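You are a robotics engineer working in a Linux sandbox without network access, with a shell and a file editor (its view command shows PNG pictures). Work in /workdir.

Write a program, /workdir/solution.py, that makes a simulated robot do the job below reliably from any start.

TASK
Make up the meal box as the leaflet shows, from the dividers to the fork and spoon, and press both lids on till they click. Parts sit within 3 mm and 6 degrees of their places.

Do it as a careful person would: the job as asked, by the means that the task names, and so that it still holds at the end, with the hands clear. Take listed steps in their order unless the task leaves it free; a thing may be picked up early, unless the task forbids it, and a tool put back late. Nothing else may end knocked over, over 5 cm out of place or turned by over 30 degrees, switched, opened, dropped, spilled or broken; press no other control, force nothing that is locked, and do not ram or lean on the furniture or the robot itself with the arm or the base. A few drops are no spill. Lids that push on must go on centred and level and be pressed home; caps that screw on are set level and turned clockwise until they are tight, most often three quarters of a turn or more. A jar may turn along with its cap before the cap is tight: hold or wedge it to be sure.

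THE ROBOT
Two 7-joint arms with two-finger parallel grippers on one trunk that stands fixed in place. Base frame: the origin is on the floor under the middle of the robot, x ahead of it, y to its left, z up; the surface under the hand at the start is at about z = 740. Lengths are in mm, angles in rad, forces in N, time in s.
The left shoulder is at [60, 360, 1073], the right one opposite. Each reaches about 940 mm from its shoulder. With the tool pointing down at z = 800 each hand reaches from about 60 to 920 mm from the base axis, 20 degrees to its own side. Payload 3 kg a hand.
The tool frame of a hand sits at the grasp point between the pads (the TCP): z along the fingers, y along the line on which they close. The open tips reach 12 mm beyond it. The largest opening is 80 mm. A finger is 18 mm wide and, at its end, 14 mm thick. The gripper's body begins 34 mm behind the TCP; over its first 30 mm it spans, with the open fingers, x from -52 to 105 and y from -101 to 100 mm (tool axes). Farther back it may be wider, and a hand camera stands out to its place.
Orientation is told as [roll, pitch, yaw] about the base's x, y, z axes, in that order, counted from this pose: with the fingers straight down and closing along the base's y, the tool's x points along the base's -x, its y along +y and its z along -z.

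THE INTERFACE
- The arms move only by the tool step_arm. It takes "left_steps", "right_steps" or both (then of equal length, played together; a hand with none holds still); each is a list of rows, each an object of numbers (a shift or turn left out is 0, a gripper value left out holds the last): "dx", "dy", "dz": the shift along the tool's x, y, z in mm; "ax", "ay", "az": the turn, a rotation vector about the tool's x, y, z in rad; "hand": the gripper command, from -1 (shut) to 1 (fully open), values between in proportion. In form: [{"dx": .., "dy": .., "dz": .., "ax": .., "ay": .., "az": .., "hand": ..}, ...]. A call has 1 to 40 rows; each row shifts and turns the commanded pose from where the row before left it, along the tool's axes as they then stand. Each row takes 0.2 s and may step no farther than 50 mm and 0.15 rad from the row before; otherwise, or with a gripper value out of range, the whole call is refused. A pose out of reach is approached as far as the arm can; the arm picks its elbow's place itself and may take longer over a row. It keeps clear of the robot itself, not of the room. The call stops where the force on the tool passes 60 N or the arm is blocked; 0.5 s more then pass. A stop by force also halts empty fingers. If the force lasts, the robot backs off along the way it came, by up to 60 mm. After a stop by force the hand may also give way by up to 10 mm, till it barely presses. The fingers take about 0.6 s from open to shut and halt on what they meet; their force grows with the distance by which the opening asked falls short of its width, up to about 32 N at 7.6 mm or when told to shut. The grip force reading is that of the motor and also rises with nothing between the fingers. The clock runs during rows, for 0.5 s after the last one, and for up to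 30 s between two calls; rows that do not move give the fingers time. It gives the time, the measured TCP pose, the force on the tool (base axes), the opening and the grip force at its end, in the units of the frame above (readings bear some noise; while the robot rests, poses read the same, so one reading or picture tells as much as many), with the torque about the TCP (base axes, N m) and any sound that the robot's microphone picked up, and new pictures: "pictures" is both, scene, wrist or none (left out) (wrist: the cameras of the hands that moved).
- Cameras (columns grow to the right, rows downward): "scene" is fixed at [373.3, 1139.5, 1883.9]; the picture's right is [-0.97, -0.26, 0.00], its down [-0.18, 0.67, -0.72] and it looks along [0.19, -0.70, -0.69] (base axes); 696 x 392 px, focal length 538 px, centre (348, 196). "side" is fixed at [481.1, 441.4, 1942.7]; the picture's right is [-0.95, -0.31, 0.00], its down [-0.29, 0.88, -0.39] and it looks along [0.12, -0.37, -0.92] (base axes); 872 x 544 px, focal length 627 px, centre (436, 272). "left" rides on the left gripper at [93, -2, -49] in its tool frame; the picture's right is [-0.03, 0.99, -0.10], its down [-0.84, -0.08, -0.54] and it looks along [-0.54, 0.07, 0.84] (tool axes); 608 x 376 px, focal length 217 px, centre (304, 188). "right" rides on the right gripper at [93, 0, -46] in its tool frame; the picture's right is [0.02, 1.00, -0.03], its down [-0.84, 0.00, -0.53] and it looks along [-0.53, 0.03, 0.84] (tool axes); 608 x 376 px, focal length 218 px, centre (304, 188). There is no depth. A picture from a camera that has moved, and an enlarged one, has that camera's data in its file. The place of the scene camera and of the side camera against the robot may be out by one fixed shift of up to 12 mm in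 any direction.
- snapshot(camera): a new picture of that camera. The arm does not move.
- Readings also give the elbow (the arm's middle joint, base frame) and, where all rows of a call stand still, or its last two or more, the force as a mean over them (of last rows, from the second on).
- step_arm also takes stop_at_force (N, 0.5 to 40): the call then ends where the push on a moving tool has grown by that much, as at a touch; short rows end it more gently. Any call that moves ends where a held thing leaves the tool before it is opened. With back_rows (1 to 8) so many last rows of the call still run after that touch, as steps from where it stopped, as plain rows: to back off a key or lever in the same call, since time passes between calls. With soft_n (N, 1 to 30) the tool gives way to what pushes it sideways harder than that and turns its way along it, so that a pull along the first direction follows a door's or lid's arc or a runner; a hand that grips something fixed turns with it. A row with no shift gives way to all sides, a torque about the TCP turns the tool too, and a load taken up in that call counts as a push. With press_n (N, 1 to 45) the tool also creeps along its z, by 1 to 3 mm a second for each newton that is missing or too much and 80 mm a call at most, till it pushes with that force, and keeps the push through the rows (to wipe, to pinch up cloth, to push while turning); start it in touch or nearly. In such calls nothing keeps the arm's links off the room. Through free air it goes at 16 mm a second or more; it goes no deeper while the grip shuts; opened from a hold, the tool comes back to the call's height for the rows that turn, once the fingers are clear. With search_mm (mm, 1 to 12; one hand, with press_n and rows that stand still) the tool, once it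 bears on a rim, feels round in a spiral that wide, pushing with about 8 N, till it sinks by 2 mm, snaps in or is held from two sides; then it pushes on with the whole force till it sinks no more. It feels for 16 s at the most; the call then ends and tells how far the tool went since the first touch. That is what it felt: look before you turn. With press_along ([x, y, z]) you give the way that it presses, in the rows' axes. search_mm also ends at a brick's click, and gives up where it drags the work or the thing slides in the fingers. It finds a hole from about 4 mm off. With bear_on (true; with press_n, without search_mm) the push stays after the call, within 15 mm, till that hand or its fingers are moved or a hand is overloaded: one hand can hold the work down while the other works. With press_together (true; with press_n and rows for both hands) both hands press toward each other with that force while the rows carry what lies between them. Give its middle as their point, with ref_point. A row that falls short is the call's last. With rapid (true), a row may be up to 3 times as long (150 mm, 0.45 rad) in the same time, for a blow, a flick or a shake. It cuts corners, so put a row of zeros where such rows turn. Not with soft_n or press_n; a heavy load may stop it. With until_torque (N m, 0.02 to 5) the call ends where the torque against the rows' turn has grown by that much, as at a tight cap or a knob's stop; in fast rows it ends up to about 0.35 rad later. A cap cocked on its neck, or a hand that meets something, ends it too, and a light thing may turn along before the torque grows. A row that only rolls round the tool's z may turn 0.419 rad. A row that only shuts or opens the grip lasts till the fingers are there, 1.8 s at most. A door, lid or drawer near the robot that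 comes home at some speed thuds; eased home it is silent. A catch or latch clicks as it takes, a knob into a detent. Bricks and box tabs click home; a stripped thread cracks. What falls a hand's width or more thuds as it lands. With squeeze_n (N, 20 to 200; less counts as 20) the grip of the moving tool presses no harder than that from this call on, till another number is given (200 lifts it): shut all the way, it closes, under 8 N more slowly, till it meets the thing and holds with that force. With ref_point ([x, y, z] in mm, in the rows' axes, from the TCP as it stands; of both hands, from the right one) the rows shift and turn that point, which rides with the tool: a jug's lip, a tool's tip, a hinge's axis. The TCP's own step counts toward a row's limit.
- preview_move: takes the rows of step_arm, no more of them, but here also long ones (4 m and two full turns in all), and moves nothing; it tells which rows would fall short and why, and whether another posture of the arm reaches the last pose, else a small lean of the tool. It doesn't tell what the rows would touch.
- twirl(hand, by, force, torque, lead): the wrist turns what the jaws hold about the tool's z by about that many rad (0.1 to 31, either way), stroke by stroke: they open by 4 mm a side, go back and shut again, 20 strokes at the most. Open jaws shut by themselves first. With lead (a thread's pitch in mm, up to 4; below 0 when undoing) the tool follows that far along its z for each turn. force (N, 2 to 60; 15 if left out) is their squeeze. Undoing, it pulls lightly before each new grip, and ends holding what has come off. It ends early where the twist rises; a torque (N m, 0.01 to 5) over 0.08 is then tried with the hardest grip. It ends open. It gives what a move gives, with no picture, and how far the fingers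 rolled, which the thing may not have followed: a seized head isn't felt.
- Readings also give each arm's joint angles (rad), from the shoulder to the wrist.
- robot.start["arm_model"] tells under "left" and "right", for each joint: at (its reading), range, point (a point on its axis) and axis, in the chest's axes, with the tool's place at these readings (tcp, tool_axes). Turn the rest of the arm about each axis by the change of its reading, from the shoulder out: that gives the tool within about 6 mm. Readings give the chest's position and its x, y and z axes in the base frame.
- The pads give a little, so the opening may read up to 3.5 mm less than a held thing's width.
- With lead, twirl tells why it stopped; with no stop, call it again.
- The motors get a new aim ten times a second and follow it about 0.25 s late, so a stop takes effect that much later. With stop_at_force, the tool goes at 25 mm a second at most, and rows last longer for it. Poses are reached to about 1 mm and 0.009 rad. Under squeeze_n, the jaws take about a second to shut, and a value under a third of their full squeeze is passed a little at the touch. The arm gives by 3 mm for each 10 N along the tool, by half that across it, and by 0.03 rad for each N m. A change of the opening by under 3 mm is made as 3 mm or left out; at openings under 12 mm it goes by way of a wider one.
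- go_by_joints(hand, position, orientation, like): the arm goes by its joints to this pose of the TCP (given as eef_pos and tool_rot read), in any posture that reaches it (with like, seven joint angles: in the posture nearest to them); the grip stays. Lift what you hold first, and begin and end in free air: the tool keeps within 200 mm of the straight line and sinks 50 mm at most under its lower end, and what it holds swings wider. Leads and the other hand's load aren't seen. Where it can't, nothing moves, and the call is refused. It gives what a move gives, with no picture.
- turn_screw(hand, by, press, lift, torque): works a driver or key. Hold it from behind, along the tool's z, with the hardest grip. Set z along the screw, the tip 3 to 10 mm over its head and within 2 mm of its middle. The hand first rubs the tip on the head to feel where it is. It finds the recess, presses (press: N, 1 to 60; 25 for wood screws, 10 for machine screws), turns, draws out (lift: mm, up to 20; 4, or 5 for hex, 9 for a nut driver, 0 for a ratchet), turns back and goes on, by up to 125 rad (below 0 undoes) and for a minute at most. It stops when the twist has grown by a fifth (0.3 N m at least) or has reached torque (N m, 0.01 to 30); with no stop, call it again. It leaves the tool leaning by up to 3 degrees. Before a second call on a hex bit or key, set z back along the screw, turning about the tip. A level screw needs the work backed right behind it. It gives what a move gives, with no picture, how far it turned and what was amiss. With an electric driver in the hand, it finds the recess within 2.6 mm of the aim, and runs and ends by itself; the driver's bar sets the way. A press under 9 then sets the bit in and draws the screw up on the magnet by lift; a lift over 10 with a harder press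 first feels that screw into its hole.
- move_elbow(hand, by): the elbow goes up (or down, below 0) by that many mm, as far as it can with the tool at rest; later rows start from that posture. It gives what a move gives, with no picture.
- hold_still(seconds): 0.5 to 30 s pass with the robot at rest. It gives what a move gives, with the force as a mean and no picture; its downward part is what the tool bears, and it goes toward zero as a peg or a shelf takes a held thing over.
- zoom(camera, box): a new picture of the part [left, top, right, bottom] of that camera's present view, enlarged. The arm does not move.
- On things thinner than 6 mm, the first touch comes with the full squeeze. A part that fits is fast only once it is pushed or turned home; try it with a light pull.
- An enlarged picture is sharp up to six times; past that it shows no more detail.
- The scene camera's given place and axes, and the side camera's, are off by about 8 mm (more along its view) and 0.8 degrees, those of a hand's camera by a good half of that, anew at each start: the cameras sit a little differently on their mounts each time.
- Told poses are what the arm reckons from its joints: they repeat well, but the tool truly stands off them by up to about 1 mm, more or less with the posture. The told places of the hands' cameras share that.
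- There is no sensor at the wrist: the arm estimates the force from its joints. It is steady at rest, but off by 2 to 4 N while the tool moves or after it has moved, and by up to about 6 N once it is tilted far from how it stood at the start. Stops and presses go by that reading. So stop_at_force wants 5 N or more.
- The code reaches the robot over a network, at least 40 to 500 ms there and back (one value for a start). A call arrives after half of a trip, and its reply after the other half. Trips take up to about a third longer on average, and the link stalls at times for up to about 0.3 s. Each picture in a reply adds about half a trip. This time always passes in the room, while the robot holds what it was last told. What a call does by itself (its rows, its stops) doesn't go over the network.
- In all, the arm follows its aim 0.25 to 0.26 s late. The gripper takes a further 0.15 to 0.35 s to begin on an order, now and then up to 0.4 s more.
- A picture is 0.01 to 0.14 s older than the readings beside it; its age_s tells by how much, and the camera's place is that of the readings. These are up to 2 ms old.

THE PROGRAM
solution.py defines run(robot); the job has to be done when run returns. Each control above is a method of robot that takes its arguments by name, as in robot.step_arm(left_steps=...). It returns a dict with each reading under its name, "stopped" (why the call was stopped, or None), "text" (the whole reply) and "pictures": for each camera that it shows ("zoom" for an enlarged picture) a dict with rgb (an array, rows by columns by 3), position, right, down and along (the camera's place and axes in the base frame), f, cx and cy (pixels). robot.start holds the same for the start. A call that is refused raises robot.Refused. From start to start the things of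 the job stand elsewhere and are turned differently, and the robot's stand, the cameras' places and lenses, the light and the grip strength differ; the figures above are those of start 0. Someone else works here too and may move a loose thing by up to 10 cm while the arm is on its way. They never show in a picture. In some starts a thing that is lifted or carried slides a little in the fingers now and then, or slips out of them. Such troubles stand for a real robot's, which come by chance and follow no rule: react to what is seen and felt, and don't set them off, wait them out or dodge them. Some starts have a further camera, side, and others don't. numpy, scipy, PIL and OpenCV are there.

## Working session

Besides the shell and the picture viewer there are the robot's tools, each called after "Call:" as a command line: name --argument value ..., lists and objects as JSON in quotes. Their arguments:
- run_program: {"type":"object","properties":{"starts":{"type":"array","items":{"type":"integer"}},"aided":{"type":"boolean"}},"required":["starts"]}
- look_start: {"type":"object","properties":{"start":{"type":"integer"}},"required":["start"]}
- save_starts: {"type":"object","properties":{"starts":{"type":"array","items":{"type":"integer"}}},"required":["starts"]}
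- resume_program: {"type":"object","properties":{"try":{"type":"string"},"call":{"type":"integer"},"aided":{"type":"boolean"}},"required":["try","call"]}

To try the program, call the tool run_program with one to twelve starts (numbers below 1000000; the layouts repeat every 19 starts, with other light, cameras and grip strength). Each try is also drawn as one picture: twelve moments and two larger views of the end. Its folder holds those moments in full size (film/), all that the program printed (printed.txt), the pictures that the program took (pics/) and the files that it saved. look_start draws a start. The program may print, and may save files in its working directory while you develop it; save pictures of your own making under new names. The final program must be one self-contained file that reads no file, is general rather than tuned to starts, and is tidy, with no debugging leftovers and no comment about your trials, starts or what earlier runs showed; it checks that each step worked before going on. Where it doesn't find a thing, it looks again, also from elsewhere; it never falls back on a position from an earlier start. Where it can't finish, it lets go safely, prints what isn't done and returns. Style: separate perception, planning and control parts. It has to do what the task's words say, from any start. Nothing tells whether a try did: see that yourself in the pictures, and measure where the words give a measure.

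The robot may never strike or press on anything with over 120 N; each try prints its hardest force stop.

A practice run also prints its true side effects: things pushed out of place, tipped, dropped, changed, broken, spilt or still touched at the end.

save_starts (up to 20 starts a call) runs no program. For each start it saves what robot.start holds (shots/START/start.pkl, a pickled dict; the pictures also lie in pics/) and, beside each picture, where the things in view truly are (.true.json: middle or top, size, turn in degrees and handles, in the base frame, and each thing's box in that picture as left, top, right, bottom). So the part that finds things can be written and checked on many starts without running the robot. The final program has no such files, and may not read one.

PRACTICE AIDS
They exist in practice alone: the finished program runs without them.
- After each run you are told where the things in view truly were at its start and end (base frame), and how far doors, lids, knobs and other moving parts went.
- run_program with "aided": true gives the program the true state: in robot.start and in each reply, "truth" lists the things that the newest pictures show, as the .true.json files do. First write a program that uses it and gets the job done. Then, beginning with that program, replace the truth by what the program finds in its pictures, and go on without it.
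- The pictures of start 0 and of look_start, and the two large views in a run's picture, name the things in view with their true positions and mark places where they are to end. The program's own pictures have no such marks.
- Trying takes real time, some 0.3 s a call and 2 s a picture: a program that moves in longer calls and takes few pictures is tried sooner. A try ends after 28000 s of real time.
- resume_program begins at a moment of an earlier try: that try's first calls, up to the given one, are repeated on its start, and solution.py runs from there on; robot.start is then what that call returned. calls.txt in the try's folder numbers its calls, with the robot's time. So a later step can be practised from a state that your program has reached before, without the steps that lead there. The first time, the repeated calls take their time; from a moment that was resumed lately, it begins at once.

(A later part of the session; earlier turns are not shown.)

Call:
run_program --starts '[19,20,21,22,25,28,10,11,33,17,55,23]' --aided true

```text
start 19: the program ran to its end; ended at 1027 s after 533 calls; force stops 0; side effects: none; picture: runs/026_start19/film.png
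truly, at the start (base frame, mm): meal box middle [696.0, -69.0, 755.0], turned -15.0 degrees; long divider middle [902.0, 164.0, 761.0], turned -99.0 degrees; short divider middle [837.0, 213.0, 761.0], turned 77.0 degrees; short divider middle [786.0, 215.0, 761.0], turned 98.0 degrees; rice tub middle [700.0, 271.0, 771.0], turned -153.0 degrees; stew tub middle [655.0, 162.0, 771.0], turned 42.0 degrees; sauce pot middle [774.0, 347.0, 766.0], turned 79.0 degrees; takeaway fork middle [652.0, -330.0, 764.0], turned -87.0 degrees; takeaway spoon middle [538.0, -353.0, 745.0], turned -97.0 degrees; sauce pot lid middle [660.0, 409.0, 752.0], turned -114.0 degrees; meal box lid middle [782.0, -345.0, 778.0], turned 98.0 degrees; divider board middle [781.0, 260.0, 748.0], turned -99.0 degrees; meal lid board middle [709.0, -332.0, 749.0], turned -96.0 degrees
truly, at the end (base frame, mm): meal box middle [680.0, -29.0, 755.0], turned -5.0 degrees; long divider middle [678.0, -45.0, 756.0], turned 175.0 degrees; short divider middle [713.0, 4.0, 756.0], turned 85.0 degrees; short divider middle [654.0, 10.0, 756.0], turned 85.0 degrees; rice tub middle [621.0, 14.0, 766.0], turned 175.0 degrees; stew tub middle [746.0, 3.0, 766.0], turned -5.0 degrees; sauce pot middle [683.0, 8.0, 761.0], turned 107.0 degrees; takeaway fork middle [678.0, -62.0, 749.0], turned -5.0 degrees; takeaway spoon middle [674.0, -96.0, 749.0], turned -5.0 degrees; sauce pot lid middle [683.0, 8.0, 778.0], turned -54.0 degrees; meal box lid middle [680.0, -29.0, 792.0], turned 175.0 degrees; meal lid board middle [710.0, -332.0, 749.0], turned -96.0 degrees; divider board middle [785.0, 256.0, 748.0], turned -99.0 degrees
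the short divider is not where it was.
the fingers met something on the way to the short divider.
END f[0.2 1.4] s[0.5 0. ] true [0.9 1.9] [-0.1 0.6] clicks 2 slides [2, 1]
END t 1027.1 calls 533 views 170 cpu 88

start 20: the program ran to its end; ended at 801 s after 449 calls; force stops 0; side effects: none; picture: runs/026_start20/film.png
truly, at the start (base frame, mm): meal box middle [801.0, 61.0, 759.0], turned -118.0 degrees; long divider middle [868.0, 415.0, 766.0], turned 94.0 degrees; short divider middle [811.0, 358.0, 766.0], turned 94.0 degrees; short divider middle [746.0, 361.0, 766.0], turned 91.0 degrees; rice tub middle [682.0, 361.0, 775.0], turned 19.0 degrees; stew tub middle [637.0, 240.0, 771.0], turned -58.0 degrees; sauce pot middle [782.0, 462.0, 770.0], turned -149.0 degrees; takeaway fork middle [705.0, -254.0, 768.0], turned -78.0 degrees; takeaway spoon middle [639.0, -255.0, 768.0], turned 92.0 degrees; sauce pot lid middle [646.0, 479.0, 759.0], turned 133.0 degrees; meal box lid middle [873.0, -288.0, 782.0], turned -11.0 degrees; meal lid board middle [770.0, -249.0, 753.0], turned -80.0 degrees; divider board middle [724.0, 397.0, 753.0], turned -86.0 degrees
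truly, at the end (base frame, mm): meal box middle [723.0, 63.0, 759.0], turned -117.0 degrees; long divider middle [709.0, 70.0, 761.0], turned -117.0 degrees; short divider middle [742.0, 21.0, 761.0], turned 153.0 degrees; short divider middle [768.0, 72.0, 761.0], turned 153.0 degrees; rice tub middle [782.0, 102.0, 770.0], turned 62.0 degrees; stew tub middle [726.0, -9.0, 770.0], turned -118.0 degrees; sauce pot middle [754.0, 46.0, 765.0], turned -103.0 degrees; takeaway fork middle [693.0, 78.0, 754.0], turned -117.0 degrees; takeaway spoon middle [664.0, 94.0, 754.0], turned -117.0 degrees; sauce pot lid middle [754.0, 46.0, 782.0], turned 158.0 degrees; meal box lid middle [723.0, 63.0, 796.0], turned 63.0 degrees; divider board middle [724.0, 397.0, 753.0], turned -86.0 degrees; meal lid board middle [770.0, -249.0, 753.0], turned -80.0 degrees
the pot lid slipped out of the fingers.
END f[-0.4 0.8] s[-0.2 0.8] true [0.3 0.8] [-0.8 -0. ] clicks 2 slides [2, 2]
END t 801.4 calls 449 views 139 cpu 76

start 21: the program ran to its end; ended at 798 s after 434 calls; force stops 0; side effects: none; picture: runs/026_start21/film.png
truly, at the start (base frame, mm): meal box middle [812.0, 187.0, 763.0], turned 63.0 degrees; long divider middle [709.0, 565.0, 770.0], turned -57.0 degrees; short divider middle [755.0, 416.0, 770.0], turned 100.0 degrees; short divider middle [704.0, 407.0, 770.0], turned 100.0 degrees; rice tub middle [564.0, 361.0, 780.0], turned -63.0 degrees; stew tub middle [525.0, 473.0, 780.0], turned -145.0 degrees; sauce pot middle [651.0, 461.0, 774.0], turned -159.0 degrees; takeaway fork middle [702.0, -159.0, 768.0], turned 116.0 degrees; takeaway spoon middle [617.0, -261.0, 757.0], turned 138.0 degrees; sauce pot lid middle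 [595.0, 621.0, 754.0], turned -11.0 degrees; meal box lid middle [900.0, -120.0, 787.0], turned 3.0 degrees; meal lid board middle [762.0, -151.0, 756.0], turned -77.0 degrees; divider board middle [660.0, 447.0, 756.0], turned -80.0 degrees
truly, at the end (base frame, mm): meal box middle [664.0, 116.0, 763.0], turned 33.0 degrees; long divider middle [673.0, 101.0, 765.0], turned 33.0 degrees; short divider middle [618.0, 130.0, 765.0], turned 123.0 degrees; short divider middle [669.0, 164.0, 765.0], turned 123.0 degrees; rice tub middle [588.0, 112.0, 774.0], turned -147.0 degrees; stew tub middle [698.0, 182.0, 774.0], turned -147.0 degrees; sauce pot middle [642.0, 146.0, 769.0], turned -140.0 degrees; takeaway fork middle [685.0, 85.0, 758.0], turned 33.0 degrees; takeaway spoon middle [702.0, 57.0, 758.0], turned 33.0 degrees; sauce pot lid middle [642.0, 146.0, 787.0], turned -7.0 degrees; meal box lid middle [664.0, 116.0, 801.0], turned 33.0 degrees; divider board middle [660.0, 447.0, 756.0], turned -80.0 degrees
the fingers met something on the way to the spoon.
END f[0.7 -0.6] s[1.3 0.5] true [0.7 -1.2] [-0.3 0.2] clicks 2 slides [1, 2]
END t 798.2 calls 434 views 135 cpu 75

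start 22: the program ran to its end; ended at 864 s after 437 calls; force stops 0; side effects: none; picture: runs/026_start22/film.png
truly, at the start (base frame, mm): meal box middle [782.0, 246.0, 757.0], turned 80.0 degrees; long divider middle [609.0, 473.0, 764.0], turned -97.0 degrees; short divider middle [691.0, 486.0, 764.0], turned 88.0 degrees; short divider middle [659.0, 481.0, 764.0], turned 97.0 degrees; rice tub middle [706.0, 618.0, 773.0], turned -28.0 degrees; stew tub middle [507.0, 405.0, 773.0], turned -156.0 degrees; sauce pot middle [603.0, 609.0, 768.0], turned -165.0 degrees; takeaway fork middle [723.0, -111.0, 767.0], turned -104.0 degrees; takeaway spoon middle [656.0, -12.0, 759.0], turned -92.0 degrees; sauce pot lid middle [481.0, 605.0, 758.0], turned -83.0 degrees; meal box lid middle [861.0, -148.0, 781.0], turned -15.0 degrees; divider board middle [618.0, 521.0, 751.0], turned -83.0 degrees; meal lid board middle [790.0, -103.0, 752.0], turned -94.0 degrees
truly, at the end (base frame, mm): meal box middle [642.0, 194.0, 757.0], turned -80.0 degrees; long divider middle [626.0, 191.0, 759.0], turned 100.0 degrees; short divider middle [683.0, 171.0, 759.0], turned 10.0 degrees; short divider middle [673.0, 229.0, 759.0], turned -170.0 degrees; rice tub middle [667.0, 263.0, 768.0], turned -80.0 degrees; stew tub middle [688.0, 137.0, 768.0], turned -80.0 degrees; sauce pot middle [678.0, 200.0, 763.0], turned 126.0 degrees; takeaway fork middle [609.0, 187.0, 752.0], turned -80.0 degrees; takeaway spoon middle [575.0, 183.0, 752.0], turned -80.0 degrees; sauce pot lid middle [678.0, 200.0, 782.0], turned -131.0 degrees; meal box lid middle [642.0, 194.0, 794.0], turned 100.0 degrees; divider board middle [617.0, 521.0, 751.0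], turned -83.0 degrees
truly, parts that move: brown carton front bottom flap turns from 90 (shut) to 0 (open) degrees: 0 at the start, 0 to 0 on the way, 0 at the end
the box lid slipped out of the fingers.
END f[0.2 0.8] s[-0.4 0.1] true [1.2 1.1] [-0.8 -0.2] clicks 2 slides [2, 2]
END t 864.3 calls 437 views 139 cpu 70

start 25: the program ran to its end; ended at 764 s after 415 calls; force stops 0; side effects: none; picture: runs/026_start25/film.png
truly, at the start (base frame, mm): meal box middle [831.0, 148.0, 752.0], turned 114.0 degrees; long divider middle [814.0, 536.0, 759.0], turned 49.0 degrees; short divider middle [771.0, 384.0, 759.0], turned 84.0 degrees; short divider middle [695.0, 391.0, 759.0], turned 88.0 degrees; rice tub middle [560.0, 340.0, 769.0], turned 12.0 degrees; stew tub middle [602.0, 443.0, 769.0], turned 98.0 degrees; sauce pot middle [621.0, 593.0, 759.0], turned -61.0 degrees; takeaway fork middle [689.0, -171.0, 760.0], turned -85.0 degrees; takeaway spoon middle [603.0, -171.0, 756.0], turned 89.0 degrees; sauce pot lid middle [579.0, 541.0, 752.0], turned 54.0 degrees; meal box lid middle [868.0, -225.0, 774.0], turned -119.0 degrees; meal lid board middle [755.0, -157.0, 745.0], turned -82.0 degrees; divider board middle [687.0, 441.0, 745.0], turned -96.0 degrees
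truly, at the end (base frame, mm): meal box middle [673.0, 90.0, 752.0], turned -165.0 degrees; long divider middle [669.0, 106.0, 754.0], turned 15.0 degrees; short divider middle [653.0, 45.0, 754.0], turned -75.0 degrees; short divider middle [713.0, 61.0, 754.0], turned -75.0 degrees; rice tub middle [747.0, 69.0, 764.0], turned 15.0 degrees; stew tub middle [619.0, 36.0, 764.0], turned 15.0 degrees; sauce pot middle [682.0, 53.0, 758.0], turned -138.0 degrees; takeaway fork middle [663.0, 125.0, 747.0], turned -165.0 degrees; takeaway spoon middle [655.0, 158.0, 747.0], turned -165.0 degrees; sauce pot lid middle [682.0, 53.0, 777.0], turned 54.0 degrees; meal box lid middle [673.0, 90.0, 791.0], turned -165.0 degrees; divider board middle [688.0, 441.0, 745.0], turned -96.0 degrees
END f[-1.1 -0.4] s[-0.2 1. ] true [0.6 0.3] [-0.2 1. ] clicks 2 slides [1, 2]
END t 763.5 calls 415 views 129 cpu 65

start 28: the program ran to its end; ended at 846 s after 416 calls; force stops 0; side effects: none; picture: runs/026_start28/film.png
truly, at the start (base frame, mm): meal box middle [769.0, -125.0, 763.0], turned 131.0 degrees; long divider middle [898.0, 174.0, 769.0], turned 82.0 degrees; short divider middle [853.0, 111.0, 769.0], turned 85.0 degrees; short divider middle [791.0, 142.0, 769.0], turned 82.0 degrees; rice tub middle [719.0, 184.0, 779.0], turned -147.0 degrees; stew tub middle [594.0, 78.0, 777.0], turned 43.0 degrees; sauce pot middle [809.0, 339.0, 765.0], turned 44.0 degrees; takeaway fork middle [581.0, -406.0, 771.0], turned -89.0 degrees; takeaway spoon middle [512.0, -402.0, 767.0], turned 71.0 degrees; sauce pot lid middle [725.0, 359.0, 754.0], turned -30.0 degrees; meal box lid middle [724.0, -472.0, 786.0], turned -19.0 degrees; divider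 board middle [762.0, 192.0, 756.0], turned -98.0 degrees; meal lid board middle [651.0, -415.0, 756.0], turned -91.0 degrees
truly, at the end (base frame, mm): meal box middle [723.0, -94.0, 763.0], turned 61.0 degrees; long divider middle [738.0, -102.0, 764.0], turned 61.0 degrees; short divider middle [676.0, -103.0, 764.0], turned 151.0 degrees; short divider middle [706.0, -50.0, 764.0], turned 151.0 degrees; rice tub middle [660.0, -133.0, 774.0], turned -119.0 degrees; stew tub middle [722.0, -21.0, 774.0], turned 61.0 degrees; sauce pot middle [690.0, -76.0, 769.0], turned -102.0 degrees; takeaway fork middle [755.0, -111.0, 758.0], turned 61.0 degrees; takeaway spoon middle [782.0, -128.0, 758.0], turned 62.0 degrees; sauce pot lid middle [690.0, -76.0, 787.0], turned -43.0 degrees; meal box lid middle [723.0, -94.0, 801.0], turned 61.0 degrees; meal lid board middle [651.0, -415.0, 756.0], turned -91.0 degrees
the sauce pot is not where it was.
END f[-0.3 -1. ] s[-0.7 0.8] true [0.6 -0.7] [-1.1 0.9] clicks 2 slides [1, 1]
END t 846.3 calls 416 views 137 cpu 67

start 10: the program ran to its end; ended at 915 s after 418 calls; force stops 0; side effects: none; picture: runs/026_start10/film.png
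truly, at the start (base frame, mm): meal box middle [782.0, 130.0, 761.0], turned 32.0 degrees; long divider middle [762.0, 485.0, 768.0], turned -154.0 degrees; short divider middle [737.0, 391.0, 768.0], turned 105.0 degrees; short divider middle [704.0, 372.0, 768.0], turned 110.0 degrees; rice tub middle [520.0, 292.0, 778.0], turned -140.0 degrees; stew tub middle [568.0, 381.0, 778.0], turned 90.0 degrees; sauce pot middle [652.0, 507.0, 773.0], turned 64.0 degrees; takeaway fork middle [748.0, -162.0, 766.0], turned -97.0 degrees; takeaway spoon middle [642.0, -155.0, 759.0], turned -113.0 degrees; sauce pot lid middle [550.0, 502.0, 762.0], turned -106.0 degrees; meal box lid middle [916.0, -147.0, 784.0], turned 175.0 degrees; divider board middle [639.0, 411.0, 754.0], turned -74.0 degrees; meal lid board middle [800.0, -157.0, 754.0], turned -82.0 degrees
truly, at the end (base frame, mm): meal box middle [686.0, 99.0, 761.0], turned 22.0 degrees; long divider middle [693.0, 83.0, 763.0], turned -158.0 degrees; short divider middle [701.0, 145.0, 763.0], turned 112.0 degrees; short divider middle [643.0, 122.0, 763.0], turned 112.0 degrees; rice tub middle [611.0, 109.0, 773.0], turned -158.0 degrees; stew tub middle [733.0, 159.0, 773.0], turned 22.0 degrees; sauce pot middle [671.0, 133.0, 768.0], turned 70.0 degrees; takeaway fork middle [700.0, 66.0, 756.0], turned 22.0 degrees; takeaway spoon middle [712.0, 34.0, 756.0], turned 22.0 degrees; sauce pot lid middle [671.0, 133.0, 786.0], turned -115.0 degrees; meal box lid middle [686.0, 99.0, 800.0], turned -158.0 degrees; divider board middle [639.0, 411.0, 754.0], turned -74.0 degrees
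END f[-0.4 0.5] s[-0.4 0.9] true [0.6 0.7] [-0.2 1. ] clicks 2 slides [1, 1]
END t 914.5 calls 418 views 135 cpu 65

start 11: the program ran to its end; ended at 813 s after 417 calls; force stops 0; side effects: none; picture: runs/026_start11/film.png
truly, at the start (base frame, mm): meal box middle [818.0, -140.0, 746.0], turned 3.0 degrees; long divider middle [883.0, 135.0, 752.0], turned -52.0 degrees; short divider middle [828.0, 67.0, 752.0], turned 70.0 degrees; short divider middle [773.0, 99.0, 752.0], turned 73.0 degrees; rice tub middle [702.0, 159.0, 761.0], turned 76.0 degrees; stew tub middle [601.0, 18.0, 753.0], turned -51.0 degrees; sauce pot middle [771.0, 241.0, 756.0], turned -30.0 degrees; takeaway fork middle [634.0, -488.0, 756.0], turned 88.0 degrees; takeaway spoon middle [547.0, -551.0, 749.0], turned 54.0 degrees; sauce pot lid middle [617.0, 247.0, 745.0], turned -34.0 degrees; meal box lid middle [794.0, -463.0, 769.0], turned -47.0 degrees; divider board middle [754.0, 151.0, 740.0], turned -107.0 degrees; meal lid board middle [704.0, -488.0, 741.0], turned -92.0 degrees
truly, at the end (base frame, mm): meal box middle [641.0, -140.0, 746.0], turned -7.0 degrees; long divider middle [638.0, -156.0, 747.0], turned -7.0 degrees; short divider middle [617.0, -102.0, 747.0], turned -98.0 degrees; short divider middle [673.0, -110.0, 747.0], turned -98.0 degrees; rice tub middle [585.0, -97.0, 756.0], turned -8.0 degrees; stew tub middle [706.0, -113.0, 756.0], turned -7.0 degrees; sauce pot middle [644.0, -105.0, 752.0], turned -40.0 degrees; takeaway fork middle [637.0, -174.0, 741.0], turned -8.0 degrees; takeaway spoon middle [632.0, -205.0, 741.0], turned -7.0 degrees; sauce pot lid middle [644.0, -105.0, 768.0], turned -42.0 degrees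; meal box lid middle [641.0, -140.0, 782.0], turned -7.0 degrees; meal lid board middle [701.0, -486.0, 741.0], turned -93.0 degrees
truly, parts that move: brown carton back bottom flap turns from 90 (shut) to 0 (open) degrees: 0 at the start, 0 to 0 on the way, 0 at the end; brown carton right bottom flap turns from 90 (shut) to 0 (open) degrees: -0 at the start, -0 to -0 on the way, -0 at the end
the fingers met something on the way to the spoon.
END f[0.2 -0.4] s[0. -0.2] true [0.2 -0.6] [-1. -0.3] clicks 2 slides [1, 1]
END t 812.8 calls 417 views 134 cpu 61

start 33: the program ran to its end; ended at 943 s after 452 calls; force stops 0; side effects: none; picture: runs/026_start33/film.png
truly, at the start (base frame, mm): meal box middle [780.0, -85.0, 745.0], turned -3.0 degrees; long divider middle [888.0, 296.0, 752.0], turned 93.0 degrees; short divider middle [842.0, 251.0, 752.0], turned 93.0 degrees; short divider middle [775.0, 261.0, 752.0], turned 81.0 degrees; rice tub middle [615.0, 377.0, 761.0], turned -136.0 degrees; stew tub middle [657.0, 146.0, 757.0], turned 83.0 degrees; sauce pot middle [810.0, 372.0, 756.0], turned -103.0 degrees; takeaway fork middle [722.0, -374.0, 753.0], turned -82.0 degrees; takeaway spoon middle [640.0, -443.0, 742.0], turned -72.0 degrees; sauce pot lid middle [689.0, 365.0, 746.0], turned 52.0 degrees; meal box lid middle [926.0, -394.0, 767.0], turned -180.0 degrees; divider board middle [759.0, 290.0, 739.0], turned -87.0 degrees; meal lid board middle [802.0, -376.0, 739.0], turned -85.0 degrees
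truly, at the end (base frame, mm): meal box middle [704.0, -15.0, 745.0], turned 6.0 degrees; long divider middle [705.0, -30.0, 747.0], turned 6.0 degrees; short divider middle [728.0, 22.0, 747.0], turned 96.0 degrees; short divider middle [672.0, 17.0, 747.0], turned -84.0 degrees; rice tub middle [640.0, 14.0, 756.0], turned -174.0 degrees; stew tub middle [760.0, 26.0, 756.0], turned 6.0 degrees; sauce pot middle [699.0, 20.0, 751.0], turned -98.0 degrees; takeaway fork middle [707.0, -47.0, 741.0], turned 6.0 degrees; takeaway spoon middle [711.0, -79.0, 740.0], turned 6.0 degrees; sauce pot lid middle [699.0, 20.0, 768.0], turned 59.0 degrees; meal box lid middle [704.0, -14.0, 781.0], turned -174.0 degrees; meal lid board middle [791.0, -380.0, 739.0], turned -85.0 degrees; divider board middle [759.0, 290.0, 739.0], turned -87.0 degrees
the stew tub slipped out of the fingers.
the fingers met something on the way to the spoon.
the fingers did not close on the spoon.
END f[-0.5 0.2] s[0.7 0.1] true [-0.4 1.3] [0.3 0.7] clicks 2 slides [1, 1]
END t 943.2 calls 452 views 142 cpu 65

start 17: the program ran to its end; ended at 805 s after 433 calls; force stops 0; side effects: none; picture: runs/026_start17/film.png
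truly, at the start (base frame, mm): meal box middle [754.0, -52.0, 757.0], turned -83.0 degrees; long divider middle [839.0, 458.0, 761.0], turned 98.0 degrees; short divider middle [819.0, 265.0, 763.0], turned 76.0 degrees; short divider middle [776.0, 294.0, 763.0], turned 70.0 degrees; rice tub middle [697.0, 308.0, 772.0], turned 97.0 degrees; stew tub middle [596.0, 200.0, 768.0], turned -12.0 degrees; sauce pot middle [754.0, 420.0, 767.0], turned -51.0 degrees; takeaway fork middle [650.0, -307.0, 763.0], turned -81.0 degrees; takeaway spoon middle [853.0, -186.0, 747.0], turned 153.0 degrees; sauce pot lid middle [612.0, 421.0, 754.0], turned 127.0 degrees; meal box lid middle [797.0, -404.0, 779.0], turned -86.0 degrees; meal lid board middle [734.0, -318.0, 752.0], turned -95.0 degrees; divider board middle [764.0, 324.0, 751.0], turned -96.0 degrees
truly, at the end (base frame, mm): meal box middle [684.0, -11.0, 757.0], turned -82.0 degrees; long divider middle [669.0, -14.0, 758.0], turned 98.0 degrees; short divider middle [721.0, -35.0, 758.0], turned 8.0 degrees; short divider middle [713.0, 21.0, 758.0], turned 8.0 degrees; rice tub middle [709.0, 52.0, 767.0], turned 98.0 degrees; stew tub middle [726.0, -65.0, 767.0], turned -82.0 degrees; sauce pot middle [718.0, -7.0, 763.0], turned -118.0 degrees; takeaway fork middle [651.0, -18.0, 752.0], turned -82.0 degrees; takeaway spoon middle [626.0, -20.0, 752.0], turned -83.0 degrees; sauce pot lid middle [718.0, -7.0, 779.0], turned 103.0 degrees; meal box lid middle [797.0, -404.0, 779.0], turned -86.0 degrees; meal lid board middle [734.0, -318.0, 752.0], turned -95.0 degrees; divider board middle [764.0, 324.0, 751.0], turned -96.0 degrees
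the stew tub is not where it was.
the spoon could not be taken where it lay.
the left arm did not get through (it fell short).
Not done: spoon, box lid; repeated attempts did not succeed.
END f[0.4 -0.5] true [2.3 -0.9] [0.8 4.9] clicks 1 slides [1, 0]
END t 804.7 calls 433 views 120 cpu 64

start 55: the program ran to its end; ended at 861 s after 448 calls; force stops 1, the hardest at 60 N; side effects: none; picture: runs/026_start55/film.png
truly, at the start (base frame, mm): meal box middle [754.0, -52.0, 757.0], turned -83.0 degrees; long divider middle [839.0, 458.0, 761.0], turned 98.0 degrees; short divider middle [819.0, 265.0, 763.0], turned 76.0 degrees; short divider middle [776.0, 294.0, 763.0], turned 70.0 degrees; rice tub middle [697.0, 308.0, 772.0], turned 97.0 degrees; stew tub middle [596.0, 200.0, 768.0], turned -12.0 degrees; sauce pot middle [754.0, 420.0, 767.0], turned -51.0 degrees; takeaway fork middle [650.0, -307.0, 763.0], turned -81.0 degrees; takeaway spoon middle [847.0, -195.0, 751.0], turned 150.0 degrees; sauce pot lid middle [612.0, 421.0, 754.0], turned 127.0 degrees; meal box lid middle [797.0, -404.0, 779.0], turned -86.0 degrees; divider board middle [764.0, 324.0, 751.0], turned -96.0 degrees; meal lid board middle [734.0, -318.0, 752.0], turned -95.0 degrees
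truly, at the end (base frame, mm): meal box middle [685.0, -13.0, 757.0], turned -83.0 degrees; long divider middle [670.0, -15.0, 758.0], turned 97.0 degrees; short divider middle [722.0, -37.0, 758.0], turned 7.0 degrees; short divider middle [715.0, 19.0, 758.0], turned 7.0 degrees; rice tub middle [710.0, 49.0, 767.0], turned 97.0 degrees; stew tub middle [726.0, -68.0, 767.0], turned -83.0 degrees; sauce pot middle [718.0, -8.0, 763.0], turned -121.0 degrees; takeaway fork middle [652.0, -19.0, 752.0], turned -83.0 degrees; takeaway spoon middle [628.0, -21.0, 752.0], turned -84.0 degrees; sauce pot lid middle [718.0, -8.0, 779.0], turned 108.0 degrees; meal box lid middle [797.0, -404.0, 779.0], turned -86.0 degrees; meal lid board middle [734.0, -319.0, 752.0], turned -95.0 degrees; divider board middle [764.0, 324.0, 751.0], turned -96.0 degrees
the spoon could not be made out in the fingers.
the spoon could not be taken where it lay.
the left arm did not get through (it fell short).
Not done: spoon, box lid; repeated attempts did not succeed.
END f[0.5 0.2] true [1.9 -0.6] [1.1 -0.8] clicks 1 slides [1, 0]
END t 860.5 calls 448 views 122 cpu 64

start 23: the program ran to its end; ended at 869 s after 498 calls; force stops 0; side effects: none; picture: runs/026_start23/film.png
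truly, at the start (base frame, mm): meal box middle [790.0, 76.0, 755.0], turned -121.0 degrees; long divider middle [863.0, 360.0, 752.0], turned 98.0 degrees; short divider middle [763.0, 389.0, 761.0], turned 113.0 degrees; short divider middle [712.0, 359.0, 761.0], turned -71.0 degrees; rice tub middle [561.0, 265.0, 769.0], turned -85.0 degrees; stew tub middle [565.0, 367.0, 769.0], turned 87.0 degrees; sauce pot middle [679.0, 483.0, 765.0], turned -92.0 degrees; takeaway fork middle [693.0, -247.0, 765.0], turned 95.0 degrees; takeaway spoon middle [638.0, -365.0, 757.0], turned 101.0 degrees; sauce pot lid middle [576.0, 445.0, 755.0], turned -43.0 degrees; meal box lid middle [871.0, -329.0, 774.0], turned -157.0 degrees; divider board middle [668.0, 388.0, 749.0], turned -71.0 degrees; meal lid board middle [763.0, -250.0, 750.0], turned -86.0 degrees
truly, at the end (base frame, mm): meal box middle [728.0, 60.0, 755.0], turned -123.0 degrees; long divider middle [715.0, 68.0, 756.0], turned -122.0 degrees; short divider middle [742.0, 18.0, 756.0], turned 148.0 degrees; short divider middle [771.0, 65.0, 756.0], turned -32.0 degrees; rice tub middle [788.0, 91.0, 765.0], turned -123.0 degrees; stew tub middle [725.0, -7.0, 765.0], turned 57.0 degrees; sauce pot middle [755.0, 42.0, 760.0], turned -49.0 degrees; takeaway fork middle [700.0, 76.0, 750.0], turned -122.0 degrees; takeaway spoon middle [676.0, 93.0, 750.0], turned -123.0 degrees; sauce pot lid middle [755.0, 42.0, 776.0], turned -18.0 degrees; meal box lid middle [728.0, 60.0, 789.0], turned -123.0 degrees; divider board middle [668.0, 388.0, 749.0], turned -71.0 degrees; meal lid board middle [763.0, -250.0, 750.0], turned -86.0 degrees
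the box is not where it was.
the spoon does not go into its seat.
END f[-0. -0.5] s[0.6 1.1] true [1.8 0.1] [0.6 1.1] clicks 2 slides [5, 2]
END t 869.5 calls 498 views 156 cpu 77
```

```bash
cd /workdir/runs; for s in 17 55; do awk '/take spoon/{f=1} f' 026_start$s/trace.txt | uniq | cut -c1-190 | head -$((s==17?48:70)); echo ----; done
```

```text
#326 take spoon[852.2 -185.9 747. ]
   
#326 slide spoon[852.2 -185.9 747. ]
   #329 r stop_8 z766.5 F[2 -2 1] g0.0 
   #330 r stop_8 z758.4 F[4 -1 6] g0.0 
   lowered to -0.1 [-0.4 0.1 0.2 0.4 -0.1 -0.1]
   #332 r stop_15 z758.2 F[2 -5 7] g0.0 
Trying again: the spoon could not be taken where it lay.
  E74 measure spoon[826.7 -144.7 747.2] -> True d[-0.5 -2.2 -0.2 -0.5 -0.1 0.5] | spoon:91/237,82/240
#338 take spoon[826.7 -144.7 747.2]
   pick right [-43. 0. -5.4] z[-0.43, -0.0, 0.9] open 24 cost 3.8
  E75 missing spoon[826.7 -144.7 747.2] -> d[0. -0. -0. 0. 0. -0.] | box:0/0 spoon:98/80
   #343 r stop_8 z758.7 F[2 -3 1] g24.1 
   #344 r squee200 z758.7 F[2 -4 1] g9.3 
#345 hand_over right
  E76 measure_load spoon(held) -> True d[-4.3 0.1 1.7 -0.5 0.4 0.1] | spoon:78/68,96/139
   #351 l stop_8 z1058.2 F[2 5 -1] g22.6 
   #352 l squee200 z1058.3 F[2 4 -1] g7.0 
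   #353 r squee200 z1011.3 F[2 -3 -2] g21.5 
   JOINTS right [-1.3 -0.6 1.1 2.6 0.6 0.9 -0.7] [-0.3 -0.3 0.1 2.6 0. 0.8 -0.2]
#356 put left
  E77 measure_load spoon(held) -> True d[-0.6 0.6 -1.2 2.2 1.2 0.4] | spoon:75/57,79/105,98/87,98/120
  E78 match_up spoon(held) box[683.8 -11.2 756.8] -> d[0.5 0.1 -0.7 0.5 -0.4 0.2] d[-0. -0. 0. -0. -0. 0.] | spoon:88/59,86/107,96/85,97/117 box:100/146,100/76,100/159,100/78
   #364 l stop_8 z806.7 F[1 -1 0] g7.0 
   #365 l stop_8 z799.5 F[0 -1 1] g7.0 
   #366 l stop_8 z774.8 F[0 0 1] g7.0 
   #367 l stop_8 z771.1 F[0 -1 0] g7.0 
   lowered to -0.8 [-0.3 -0.1 0.9 0. -0.1 0.2]
   #368 l squee200 z771.1 F[0 -1 0] g17.1 
   JOINTS right [-0.3 -0.3 0.1 2.6 0. 0.8 -0.2] 
   #371 l z893.9 F[1 -1 -1] g79.8 {'left hand out of reach, approached as far as the arm can': 'row 8 (row 8: joint 1 at its end (1 is at the shoulder); short by 5.0 mm and 0.035 rad)'}
   #373 l z896.9 F[0 -1 -1] g79.8 {'left hand out of reach, approached as far as the arm can': 'row 1 (row 1: joint 1 at its end (1 is at the shoulder); short by 7.0 mm and 0.07 rad)'}
Trying again: the left arm did not get through (it fell short).
   #375 l z897.1 F[1 -1 -1] g79.8 {'left hand out of reach, approached as far as the arm can': 'row 1 (row 1: joint 1 at its end (1 is at the shoulder); short by 33.0 mm and 0.0 rad)'}
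   #377 l z897.1 F[0 0 0] g79.8 {'left hand out of reach, approached as far as the arm can': 'row 1 (row 1: joint 1 at its end (1 is at the shoulder); short by 33.0 mm and 0.0 rad)'}
Trying again: the left arm did not get through (it fell short).
   #381 l z921.4 F[0 0 0] g79.8 {'left hand out of reach, approached as far as the arm can': 'row 5 (row 5: joint 1 at its end (1 is at the shoulder); short by 3.0 mm and 0.052 rad)'}
   #383 l z921.4 F[0 0 -1] g79.8 {'left hand out of reach, approached as far as the arm can': 'row 1 (row 1: joint 1 at its end (1 is at the shoulder); short by 6.0 mm and 0.122 rad)'}
Trying again: the left arm did not get through (it fell short).
   #385 l z922.0 F[1 0 -1] g79.8 {'left hand out of reach, approached as far as the arm can': 'row 4 (row 4: joint 1 at its end (1 is at the shoulder); short by 21.0 mm and 0.035 rad)'}
   #387 l z921.8 F[0 0 -1] g79.8 {'left hand out of reach, approached as far as the arm can': 'row 1 (row 1: joint 1 at its end (1 is at the shoulder); short by 15.0 mm and 0.017 rad)'}
Trying again: the left arm did not get through (it fell short).
   #391 l z920.4 F[1 1 -1] g79.8 {'left hand out of reach, approached as far as the arm can': 'row 6 (row 6: joint 1 at its end (1 is at the shoulder); short by 43.0 mm and 0.0 rad)'}
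   #393 l z920.3 F[2 2 0] g79.8 {'left hand out of reach, approached as far as the arm can': 'row 1 (row 1: joint 1 at its end (1 is at the shoulder); short by 39.0 mm and 0.0 rad)'}
Trying again: the left arm did not get through (it fell short).
   #395 l z920.2 F[1 0 0] g79.8 {'left hand out of reach, approached as far as the arm can': 'row 1 (row 1: joint 1 at its end (1 is at the shoulder); short by 17.0 mm and 0.105 rad)'}
   #397 l z920.5 F[0 0 -1] g79.8 {'left hand out of reach, approached as far as the arm can': 'row 1 (row 1: joint 1 at its end (1 is at the shoulder); short by 9.0 mm and 0.052 rad)'}
Trying again: the left arm did not get through (it fell short).
----
#313 take spoon[846.4 -194.7 750.6]
   pick right [-43.2 0.4 -7.4] z[-0.56, -0.12, 0.82] open 29 cost 12.2
  E70 missing spoon[846.4 -194.7 750.6] -> d[-0. -0. 0. -0. 0. 0.] | box:0/0 spoon:91/74 box l:0/0
   #318 r stop_8 z766.7 F[-3 0 0] g28.7 
   #319 r squee200 z767.8 F[-3 1 1] g8.0 stopped in row 1 (right hand): the force on the tool passed its limit at 60 N (the readings are from after the stop); the commanded pose is now the m
#320 hand_over right
  E71 measure_load spoon(held) -> False d[0. -0. 0. 0. -0. -0.] | spoon:9/69,0/106
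   JOINTS left [0.6 -0.4 -0.8 2.6 -0.4 0.9 0.1] 
#328 set_down right
   #329 r stop_8 z767.8 F[-1 2 2] g8.0 
   #330 r squee200 z767.3 F[-2 2 2] g16.0 
Trying again: the spoon could not be made out in the fingers.
#332 search spoon[845.3 -196.4 750.7]
  E72 identify ['spoon[845.3 -196.4 750.7]'] -> spoon[861. -183.9 750.6] | 
  E73 refind spoon[861. -183.9 750.6] -> True d[-7.6 17.1 -3.8 -9.5 4.4 32.7] | 
  E74 measure spoon[860.9 -183.5 750.7] -> True d[0.4 0.2 -0.1 0.7 -0.2 0. ] | spoon:99/153,83/168
#342 take spoon[860.9 -183.5 750.7]
   
#342 slide spoon[860.9 -183.5 750.7]
   #345 r stop_8 z770.1 F[0 1 -1] g0.0 
   #346 r stop_8 z761.2 F[0 -1 5] g0.0 
   lowered to -0.7 [-0.4 0.9 0.8 0.1 -0.2 0. ]
   #348 r stop_15 z759.6 F[2 1 3] g0.0 
Trying again: the spoon could not be taken where it lay.
  E75 measure spoon[816.5 -160.5 748.7] -> True d[-1.3 -2.2 2.2 -3.8 1.6 -1.6] | spoon:81/165,88/239
#354 take spoon[816.5 -160.5 748.7]
   
#354 slide spoon[816.5 -160.5 748.7]
   #357 r stop_8 z767.4 F[0 2 0] g0.0 
   #358 r stop_8 z760.4 F[1 2 0] g0.0 touch 
   lowered to 0.3 [-0.2 0.2 -0.3 -0. -0.1 -0. ]
   #360 r stop_15 z758.7 F[1 3 1] g0.0 
Trying again: the spoon could not be taken where it lay.
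  E76 measure spoon[825.6 -145.6 746.5] -> True d[-4.4 -6.3 2.2 0. 1.7 -1.1] | spoon:88/164,78/240
#366 take spoon[825.6 -145.6 746.5]
   pick right [-28.1 0. -3.5] z[-0.15, -0.0, 0.99] open 23 cost 8.1
  E77 missing spoon[825.6 -145.6 746.5] -> d[0. 0. 0. 0. -0. 0.] | box:0/0 spoon:94/96 box l:0/0
   #370 r stop_8 z756.8 F[0 1 1] g23.1 
   #371 r squee200 z756.7 F[2 1 1] g8.7 
#372 hand_over right
  E78 measure_load spoon(held) -> True d[-3.4 0.1 0.2 -0.2 -1.3 0.2] | spoon:99/103,87/143
   #380 l stop_8 z1032.6 F[0 -1 2] g23.1 
   #381 l squee200 z1032.6 F[0 0 2] g7.1 
   #382 r squee200 z1013.2 F[2 -3 -4] g20.6 
   JOINTS right [-0.8 -0.3 0.6 2.6 0.3 0.8 -0.4] 
#384 put left
  E79 measure_load spoon(held) -> True d[-0.4 0.8 -0.5 2.9 1.7 0.5] | spoon:92/62,91/109,94/85,96/112
  E80 match_up spoon(held) box[684.6 -13.3 756.3] -> d[0.4 0.1 -0.8 0.5 0.1 0.1] d[0. 0. 0. 0. 0. -0.] | spoon:97/62,94/109,94/85,95/114 box:99/150,100/73,100/161,100/77
   #392 l stop_8 z805.7 F[-1 2 1] g7.0 
   #393 l stop_8 z800.5 F[-1 1 0] g7.0 
   #394 l stop_8 z774.8 F[-1 1 1] g7.0 
   #395 l stop_8 z771.0 F[-1 0 0] g7.0 
   lowered to -0.9 [-0.3 0.6 0.9 -0.1 -0.1 -0. ]
   #396 l squee200 z771.0 F[-1 0 1] g17.0 
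   JOINTS right [-0.8 -0.3 0.6 2.6 0.3 0.8 -0.4] 
   #399 l z837.6 F[-1 1 -1] g79.6 {'left hand out of reach, approached as far as the arm can': 'row 2 (row 2: joint 1 at its end (1 is at the shoulder); short by 39.0 mm and 0.017 rad)'}
   #401 l z837.7 F[-2 0 -1] g79.6 {'left hand out of reach, approached as far as the arm can': 'row 1 (row 1: joint 1 at its end (1 is at the shoulder); short by 39.0 mm and 0.017 rad)'}
Trying again: the left arm did not get through (it fell short).
   #403 l z850.6 F[-2 -1 1] g79.6 {'left hand out of reach, approached as far as the arm can': 'row 1 (row 1: joint 1 at its end (1 is at the shoulder); short by 8.0 mm and 0.035 rad)'}
   #405 l z856.9 F[0 0 0] g79.6 {'left hand out of reach, approached as far as the arm can': 'row 1 (row 1: joint 1 at its end (1 is at the shoulder); short by 23.0 mm and 0.087 rad)'}
Trying again: the left arm did not get through (it fell short).
   #407 l z863.2 F[-1 0 0] g79.6 {'left hand out of reach, approached as far as the arm can': 'row 1 (row 1: joint 1 at its end (1 is at the shoulder); short by 18.0 mm and 0.07 rad)'}
   #409 l z868.4 F[-2 2 0] g79.6 {'left hand out of reach, approached as far as the arm can': 'row 1 (row 1: joint 1 at its end (1 is at the shoulder); short by 18.0 mm and 0.07 rad)'}
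Trying again: the left arm did not get through (it fell short).
   #411 l z869.2 F[-2 2 -1] g79.6 {'left hand out of reach, approached as far as the arm can': 'row 1 (row 1: joint 1 at its end (1 is at the shoulder); short by 33.0 mm and 0.017 rad)'}
   #413 l z870.6 F[0 2 -1] g79.6 {'left hand out of reach, approached as far as the arm can': 'row 1 (row 1: joint 1 at its end (1 is at the shoulder); short by 33.0 mm and 0.017 rad)'}
Trying again: the left arm did not get through (it fell short).
   #415 l z870.5 F[0 2 -1] g79.6 {'left hand out of reach, approached as far as the arm can': 'row 1 (row 1: joint 1 at its end (1 is at the shoulder); short by 34.0 mm and 0.052 rad)'}
   #417 l z870.5 F[0 2 -1] g79.6 {'left hand out of reach, approached as far as the arm can': 'row 1 (row 1: joint 1 at its end (1 is at the shoulder); short by 34.0 mm and 0.052 rad)'}
Trying again: the left arm did not get through (it fell short).
----
```

```bash
cd /workdir/runs && grep -v JOINTS 026_start19/trace.txt | awk '/take long/{f=1} /take rice/{f=0} f' | cut -c1-170 | head -150
```

```text
#59 take long divider[902.4 163.5 760.3]
   pick left [-49.9 9.9 27.9] z[0.0, -0.39, -0.92] open 31 cost 29.4
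  E18 missing long divider[902.4 163.5 760.3] -> d[-0. 0. 0. -0. -0. -0.] | long :90/102 short:100/17 short:100/8
   #65 l stop_8 z776.3 F[0 2 0] g30.8 
   #66 l squee200 z777.3 F[3 0 4] g3.8 
#67 put left
  E19 measure_load long divider(held) -> True d[-1.3 -0.1 0.3 0.1 1.9 -0.1] | long :92/126,94/217,100/44,99/74
  E20 match_up long divider(held) box[676. -28.7 753.8] -> d[-0.2 -0.1 0.3 0. -0. -0.1] d[0. 0. 0. 0. -0. -0.] | long :92/126,94/217,100/44,97/74 box:80/234,86/187,100/25
   #75 l stop_8 z808.6 F[0 -1 1] g2.4 
   #76 l stop_8 z802.9 F[-1 1 0] g2.4 
   #77 l stop_8 z775.7 F[-1 0 0] g2.4 
   #78 l stop_8 z773.2 F[0 2 5] g2.4 
   lowered to 0.4 [-0.4 -0.7 -0.4 -0.4 -0.3 0.1]
   #79 l squee200 z771.2 F[-1 2 0] g16.4 
  E21 measure box[676.5 -29.5 753.8] -> True d[0.6 -0.8 0. -0. -0. 0.1] | box:89/351,85/310
  E22 measure long divider[675.6 -45.9 756. ] -> True d[-0. 0.9 -0.6 -0.5 0.1 0. ] | long :92/133,86/164
MISFIT long divider [0.4 0.6 0.6] [-0.1 -0.2 -0. ]
  E23 measure short divider[837.4 213. 761.1] -> False d[0. -0. 0. -0. 0. -0.] | short:16/105,66/160
Trying again: the short divider is not where it was.
#89 search short divider[837.4 213. 761.1]
  E24 identify ['short divider[837.4 213. 761.1]'] -> short divider[773.5 211.6 750.4] | 
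  E25 refind short divider[773.5 211.6 750.4] -> True d[-19.8 73.7 2.1 88.6 17.1 15.9] | 
  E26 measure short divider[773.2 211.4 749.5] -> True d[-0.2 -0.9 -0.3 0.2 0.1 0.6] | short:94/89,93/84
#99 take short divider[773.2 211.4 749.5]
   pick left [-37.9 10.5 12.3] z[0.0, -1.0, -0.0] open 37 cost 12.3
  E27 missing short divider[773.2 211.4 749.5] -> d[0. 0. -0. -0. -0. 0.] | box:89/18 short:97/76 short:37/38 rice :100/121 stew :0/0 sauce:0/0
   #104 l stop_8 z768.6 F[0 1 1] g37.1 touch 
Trying again: the fingers met something on the way to the short divider.
  E28 measure short divider[773.4 211.1 749.6] -> True d[-0.3 0.1 0.2 -0.2 -0. -0.2] | short:96/74,95/136
#109 take short divider[773.4 211.1 749.6]
   pick left [0. 11.4 12.3] z[-0.15, -0.99, -0.0] open 37 cost 13.9
  E29 missing short divider[773.4 211.1 749.6] -> ['short divider[785.9 214.8 761.3]'] d[0. -0. -0. -0. -0. -0.] | box:93/15 short:100/52 short:2/50 rice :61/152 stew :0/
Trying again: the short divider is not where it was.
#114 search short divider[785.9 214.8 761.3]
  E30 identify ['short divider[785.9 214.8 761.3]'] -> short divider[835. 213. 750.4] | 
  E31 refind short divider[835. 213. 750.4] -> True d[-5.1 -36.6 1.5 88.9 -12.2 -12.5] | 
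  E32 measure short divider[773.1 211.1 749.8] -> True d[0.1 0.2 -0.4 -0.2 -0. 0.1] | short:96/141,94/158
#124 take short divider[773.1 211.1 749.8]
   pick left [0. 11.4 12.3] z[-0.15, -0.99, -0.0] open 37 cost 14.5
  E33 missing short divider[773.1 211.1 749.8] -> d[0. -0. 0. 0. -0. 0.] | box:93/15 short:95/84 short:72/82 rice :60/154 stew :0/0 sauce:0/0
   #128 l stop_8 z769.3 F[-1 1 2] g36.4 touch 
Trying again: the fingers met something on the way to the short divider.
  E34 measure short divider[775. 210.3 749.6] -> True d[-1.1 -0.2 1.8 0.1 0.1 -0.1] | short:84/143,94/151
#133 take short divider[775. 210.3 749.6]
   pick left [-37.9 10.5 12.3] z[0.0, -1.0, -0.0] open 37 cost 36.0
  E35 missing short divider[775. 210.3 749.6] -> d[0. 0. 0. -0. 0. -0.] | box:84/19 short:97/128 short:73/129 rice :81/115 stew :0/0 sauce:0/0
   #138 l stop_8 z768.5 F[-1 1 0] g37.4 touch 
Trying again: the fingers met something on the way to the short divider.
  E36 measure short divider[774.9 210.5 749.4] -> True d[0.2 -0.2 -0.1 -0.3 -0. 0. ] | short:82/145,96/232
#143 take short divider[774.9 210.5 749.4]
   pick left [-37.9 10.5 12.3] z[0.0, -1.0, -0.0] open 37 cost 61.4
  E37 missing short divider[774.9 210.5 749.4] -> d[0. -0. -0. 0. -0. 0.] | box:89/18 short:97/128 short:73/128 rice :80/115 stew :0/0 sauce:0/0
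   #147 l stop_8 z768.7 F[-1 2 0] g36.8 touch 
Trying again: the fingers met something on the way to the short divider.
  E38 measure short divider[775. 210.5 749.5] -> True d[-0. 0.1 0.2 0.2 -0. -0.1] | short:78/145,95/168
#152 take short divider[775. 210.5 749.5]
   pick left [0. 11.4 12.3] z[-0.15, -0.99, -0.0] open 37 cost 38.5
  E39 missing short divider[775. 210.5 749.5] -> d[0. 0. 0. -0. -0. -0.] | box:93/15 short:96/84 short:73/81 rice :71/143 stew :0/0 sauce:0/0
   #156 l stop_8 z769.5 F[-1 0 0] g37.1 touch 
Trying again: the fingers met something on the way to the short divider.
  E40 measure short divider[776.4 209.1 749.3] -> True d[-1.6 -0.2 1.1 -0. 0. -0. ] | short:79/143,86/156
#161 take short divider[776.4 209.1 749.3]
   pick left [25. 11.4 12.3] z[0.15, -0.99, -0.0] open 37 cost 16.0
  E41 missing short divider[776.4 209.1 749.3] -> d[0. 0. 0. -0. -0. -0.] | box:0/0 short:96/74 short:83/59 rice :97/184 stew :0/0 sauce:54/56
   #166 l stop_8 z770.0 F[-1 0 3] g37.4 touch 
Trying again: the fingers met something on the way to the short divider.
  E42 measure short divider[776.5 209.4 749.6] -> True d[0.4 0.2 0.1 -0. -0. 0. ] | short:88/145,97/234
#171 take short divider[776.5 209.4 749.6]
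   pick left [25. 11.4 12.3] z[0.15, -0.99, -0.0] open 37 cost 40.3
  E43 missing short divider[776.5 209.4 749.6] -> d[0. 0. 0. -0. 0. -0.] | box:0/0 short:97/74 short:86/58 rice :96/209 stew :0/0 sauce:61/57
   #176 l stop_8 z761.8 F[0 -1 3] g37.1 
   #177 l squee200 z762.0 F[0 0 3] g23.8 
#178 hand_over left
  E44 measure_load short divider(held) -> True d[0.5 0.4 0. -0. 0. -0. ] | short:90/84,97/100
   #186 r stop_8 z1044.6 F[-1 -4 -2] g19.2 
   #187 r squee200 z1044.7 F[-1 -4 -2] g2.4 
   #188 l squee200 z1009.6 F[0 1 -1] g36.0 
#191 put right
  E45 measure_load short divider(held) -> True d[-0.5 0.2 -0.1 0.6 0. 0. ] | short:95/42,94/79,99/77,98/96
  E46 match_up short divider(held) box[676.9 -29.7 753.8] -> d[1.1 -0. 0.2 -0.1 -0. 0. ] d[0. 0. 0. 0. 0. 0.] | short:93/41,95/80,96/77,95/97 box:99/275,100/216,100/269,1
   #199 r stop_8 z805.6 F[2 -1 0] g2.4 
   #200 r stop_8 z799.6 F[1 -1 0] g2.4 
   #201 r stop_8 z771.8 F[1 0 -1] g2.4 
   #202 r stop_8 z770.1 F[1 0 1] g2.4 
   lowered to 0.4 [0.3 0.1 -0.2 -0. 0.1 -0.1]
   #203 r squee200 z768.9 F[1 0 0] g16.4 
  E47 measure box[676.7 -29.8 753.8] -> True d[-0.2 -0.1 0. 0. -0. -0.1] | box:99/288,99/258 long :94/98,95/167
  E48 measure short divider[650.7 5.8 756.4] -> True d[-2.9 -0.5 0. -0. 0.1 0.1] | short:98/80,93/56
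MISFIT short divider [-2.4 -0.5 1. ] [-0.1 -0. 0.2]
  E49 measure short divider[838.8 211.9 749.3] -> True d[-0.6 -1.2 3.9 -0.5 0. 0.3] | short:70/164,95/141
#215 take short divider[838.8 211.9 749.3]
   pick left [37.9 10.5 12.3] z[0.0, -1.0, -0.0] open 37 cost 15.0
  E50 missing short divider[838.8 211.9 749.3] -> d[-0. 0. 0. 0. 0. -0.] | short:94/128 rice :0/0 sauce:87/15
   #219 l stop_8 z760.8 F[0 -1 4] g37.1 
   #220 l squee200 z761.0 F[-1 0 5] g23.8 
#221 hand_over left
  E51 measure_load short divider(held) -> True d[-2.6 0.3 0.1 0.2 0.2 -0. ] | short:96/159,98/104
   #227 r stop_8 z1001.0 F[1 -2 -2] g18.9 
   #228 r squee200 z1001.0 F[0 -1 -2] g2.4 
   #229 l squee200 z1008.2 F[-2 2 -2] g36.0 
#232 put right
  E52 measure_load short divider(held) -> True d[-2.4 0.4 -2.8 0.5 3.6 0.3] | short:95/41,95/101,100/37,100/74
  E53 match_up short divider(held) box[676.7 -29.9 753.8] -> d[-0.2 0. -0.3 -0. 0.1 0.1] d[0. 0. 0. -0. 0. -0.] | short:95/42,95/102,100/37,100/74 box:98/235,100/162,80/2
   #240 r stop_8 z805.5 F[0 -1 -1] g2.4 
   #241 r stop_8 z799.2 F[0 -1 -1] g2.4 
   #242 r stop_8 z774.2 F[0 -1 3] g2.4 
   lowered to 4.9 [-0.7 -0.6 -4.8 0.1 -0.4 0.1]
  E54 measure_load short divider(held) -> True d[5.3 -0.3 7.6 -0.3 -12.1 -0.3] | short:93/45,95/111,97/35,96/69
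  E55 match_up short divider(held) box[677.2 -29. 753.8] -> d[-0.6 -0. -0.5 -0.1 -0. 0. ] d[0. 0. 0. 0. -0. 0.] | short:93/45,95/112,97/36,96/69 box:99/234,100/88,78/218,
  E56 measure_load short divider(held) -> True d[1.1 0.2 1.2 0.3 -0.2 0.2] | short:93/43,97/103,97/35,96/68
  E57 match_up short divider(held) box[677.3 -29. 753.8] -> d[-0.5 -0. -0.9 -0.1 0. 0. ] d[-0. 0. 0. 0. 0. 0.] | short:93/43,97/103,97/36,96/68 box:98/235,100/118,85/210,
   #254 r stop_8 z804.2 F[1 -1 1] g2.4 
   #255 r stop_8 z798.1 F[1 -2 1] g2.4 
   #256 r stop_8 z771.0 F[0 0 0] g2.4 
   #257 r stop_8 z768.7 F[1 0 3] g2.4 
   lowered to 0.3 [-0.1 -0.3 -0.3 0.2 0. -0.1]
   #258 r squee200 z767.8 F[1 0 1] g16.4 
  E58 measure box[677.2 -29.2 753.8] -> True d[-0. -0.3 0. -0. -0. -0. ] | box:97/285,99/268 long :95/128,99/151
  E59 measure short divider[710. 2.2 755.7] -> True d[-1.4 -0.3 -0. 0.4 -0.1 -0.3] | short:99/77,94/79
MISFIT short divider [-1.6 -0.5 0.3] [0.1 -0. -0.2]
  E60 measure rice tub[700.4 271.4 769.8] -> True d[0.6 0.9 -1. -0.2 -0.1 2.2] | rice :99/342,95/296
```

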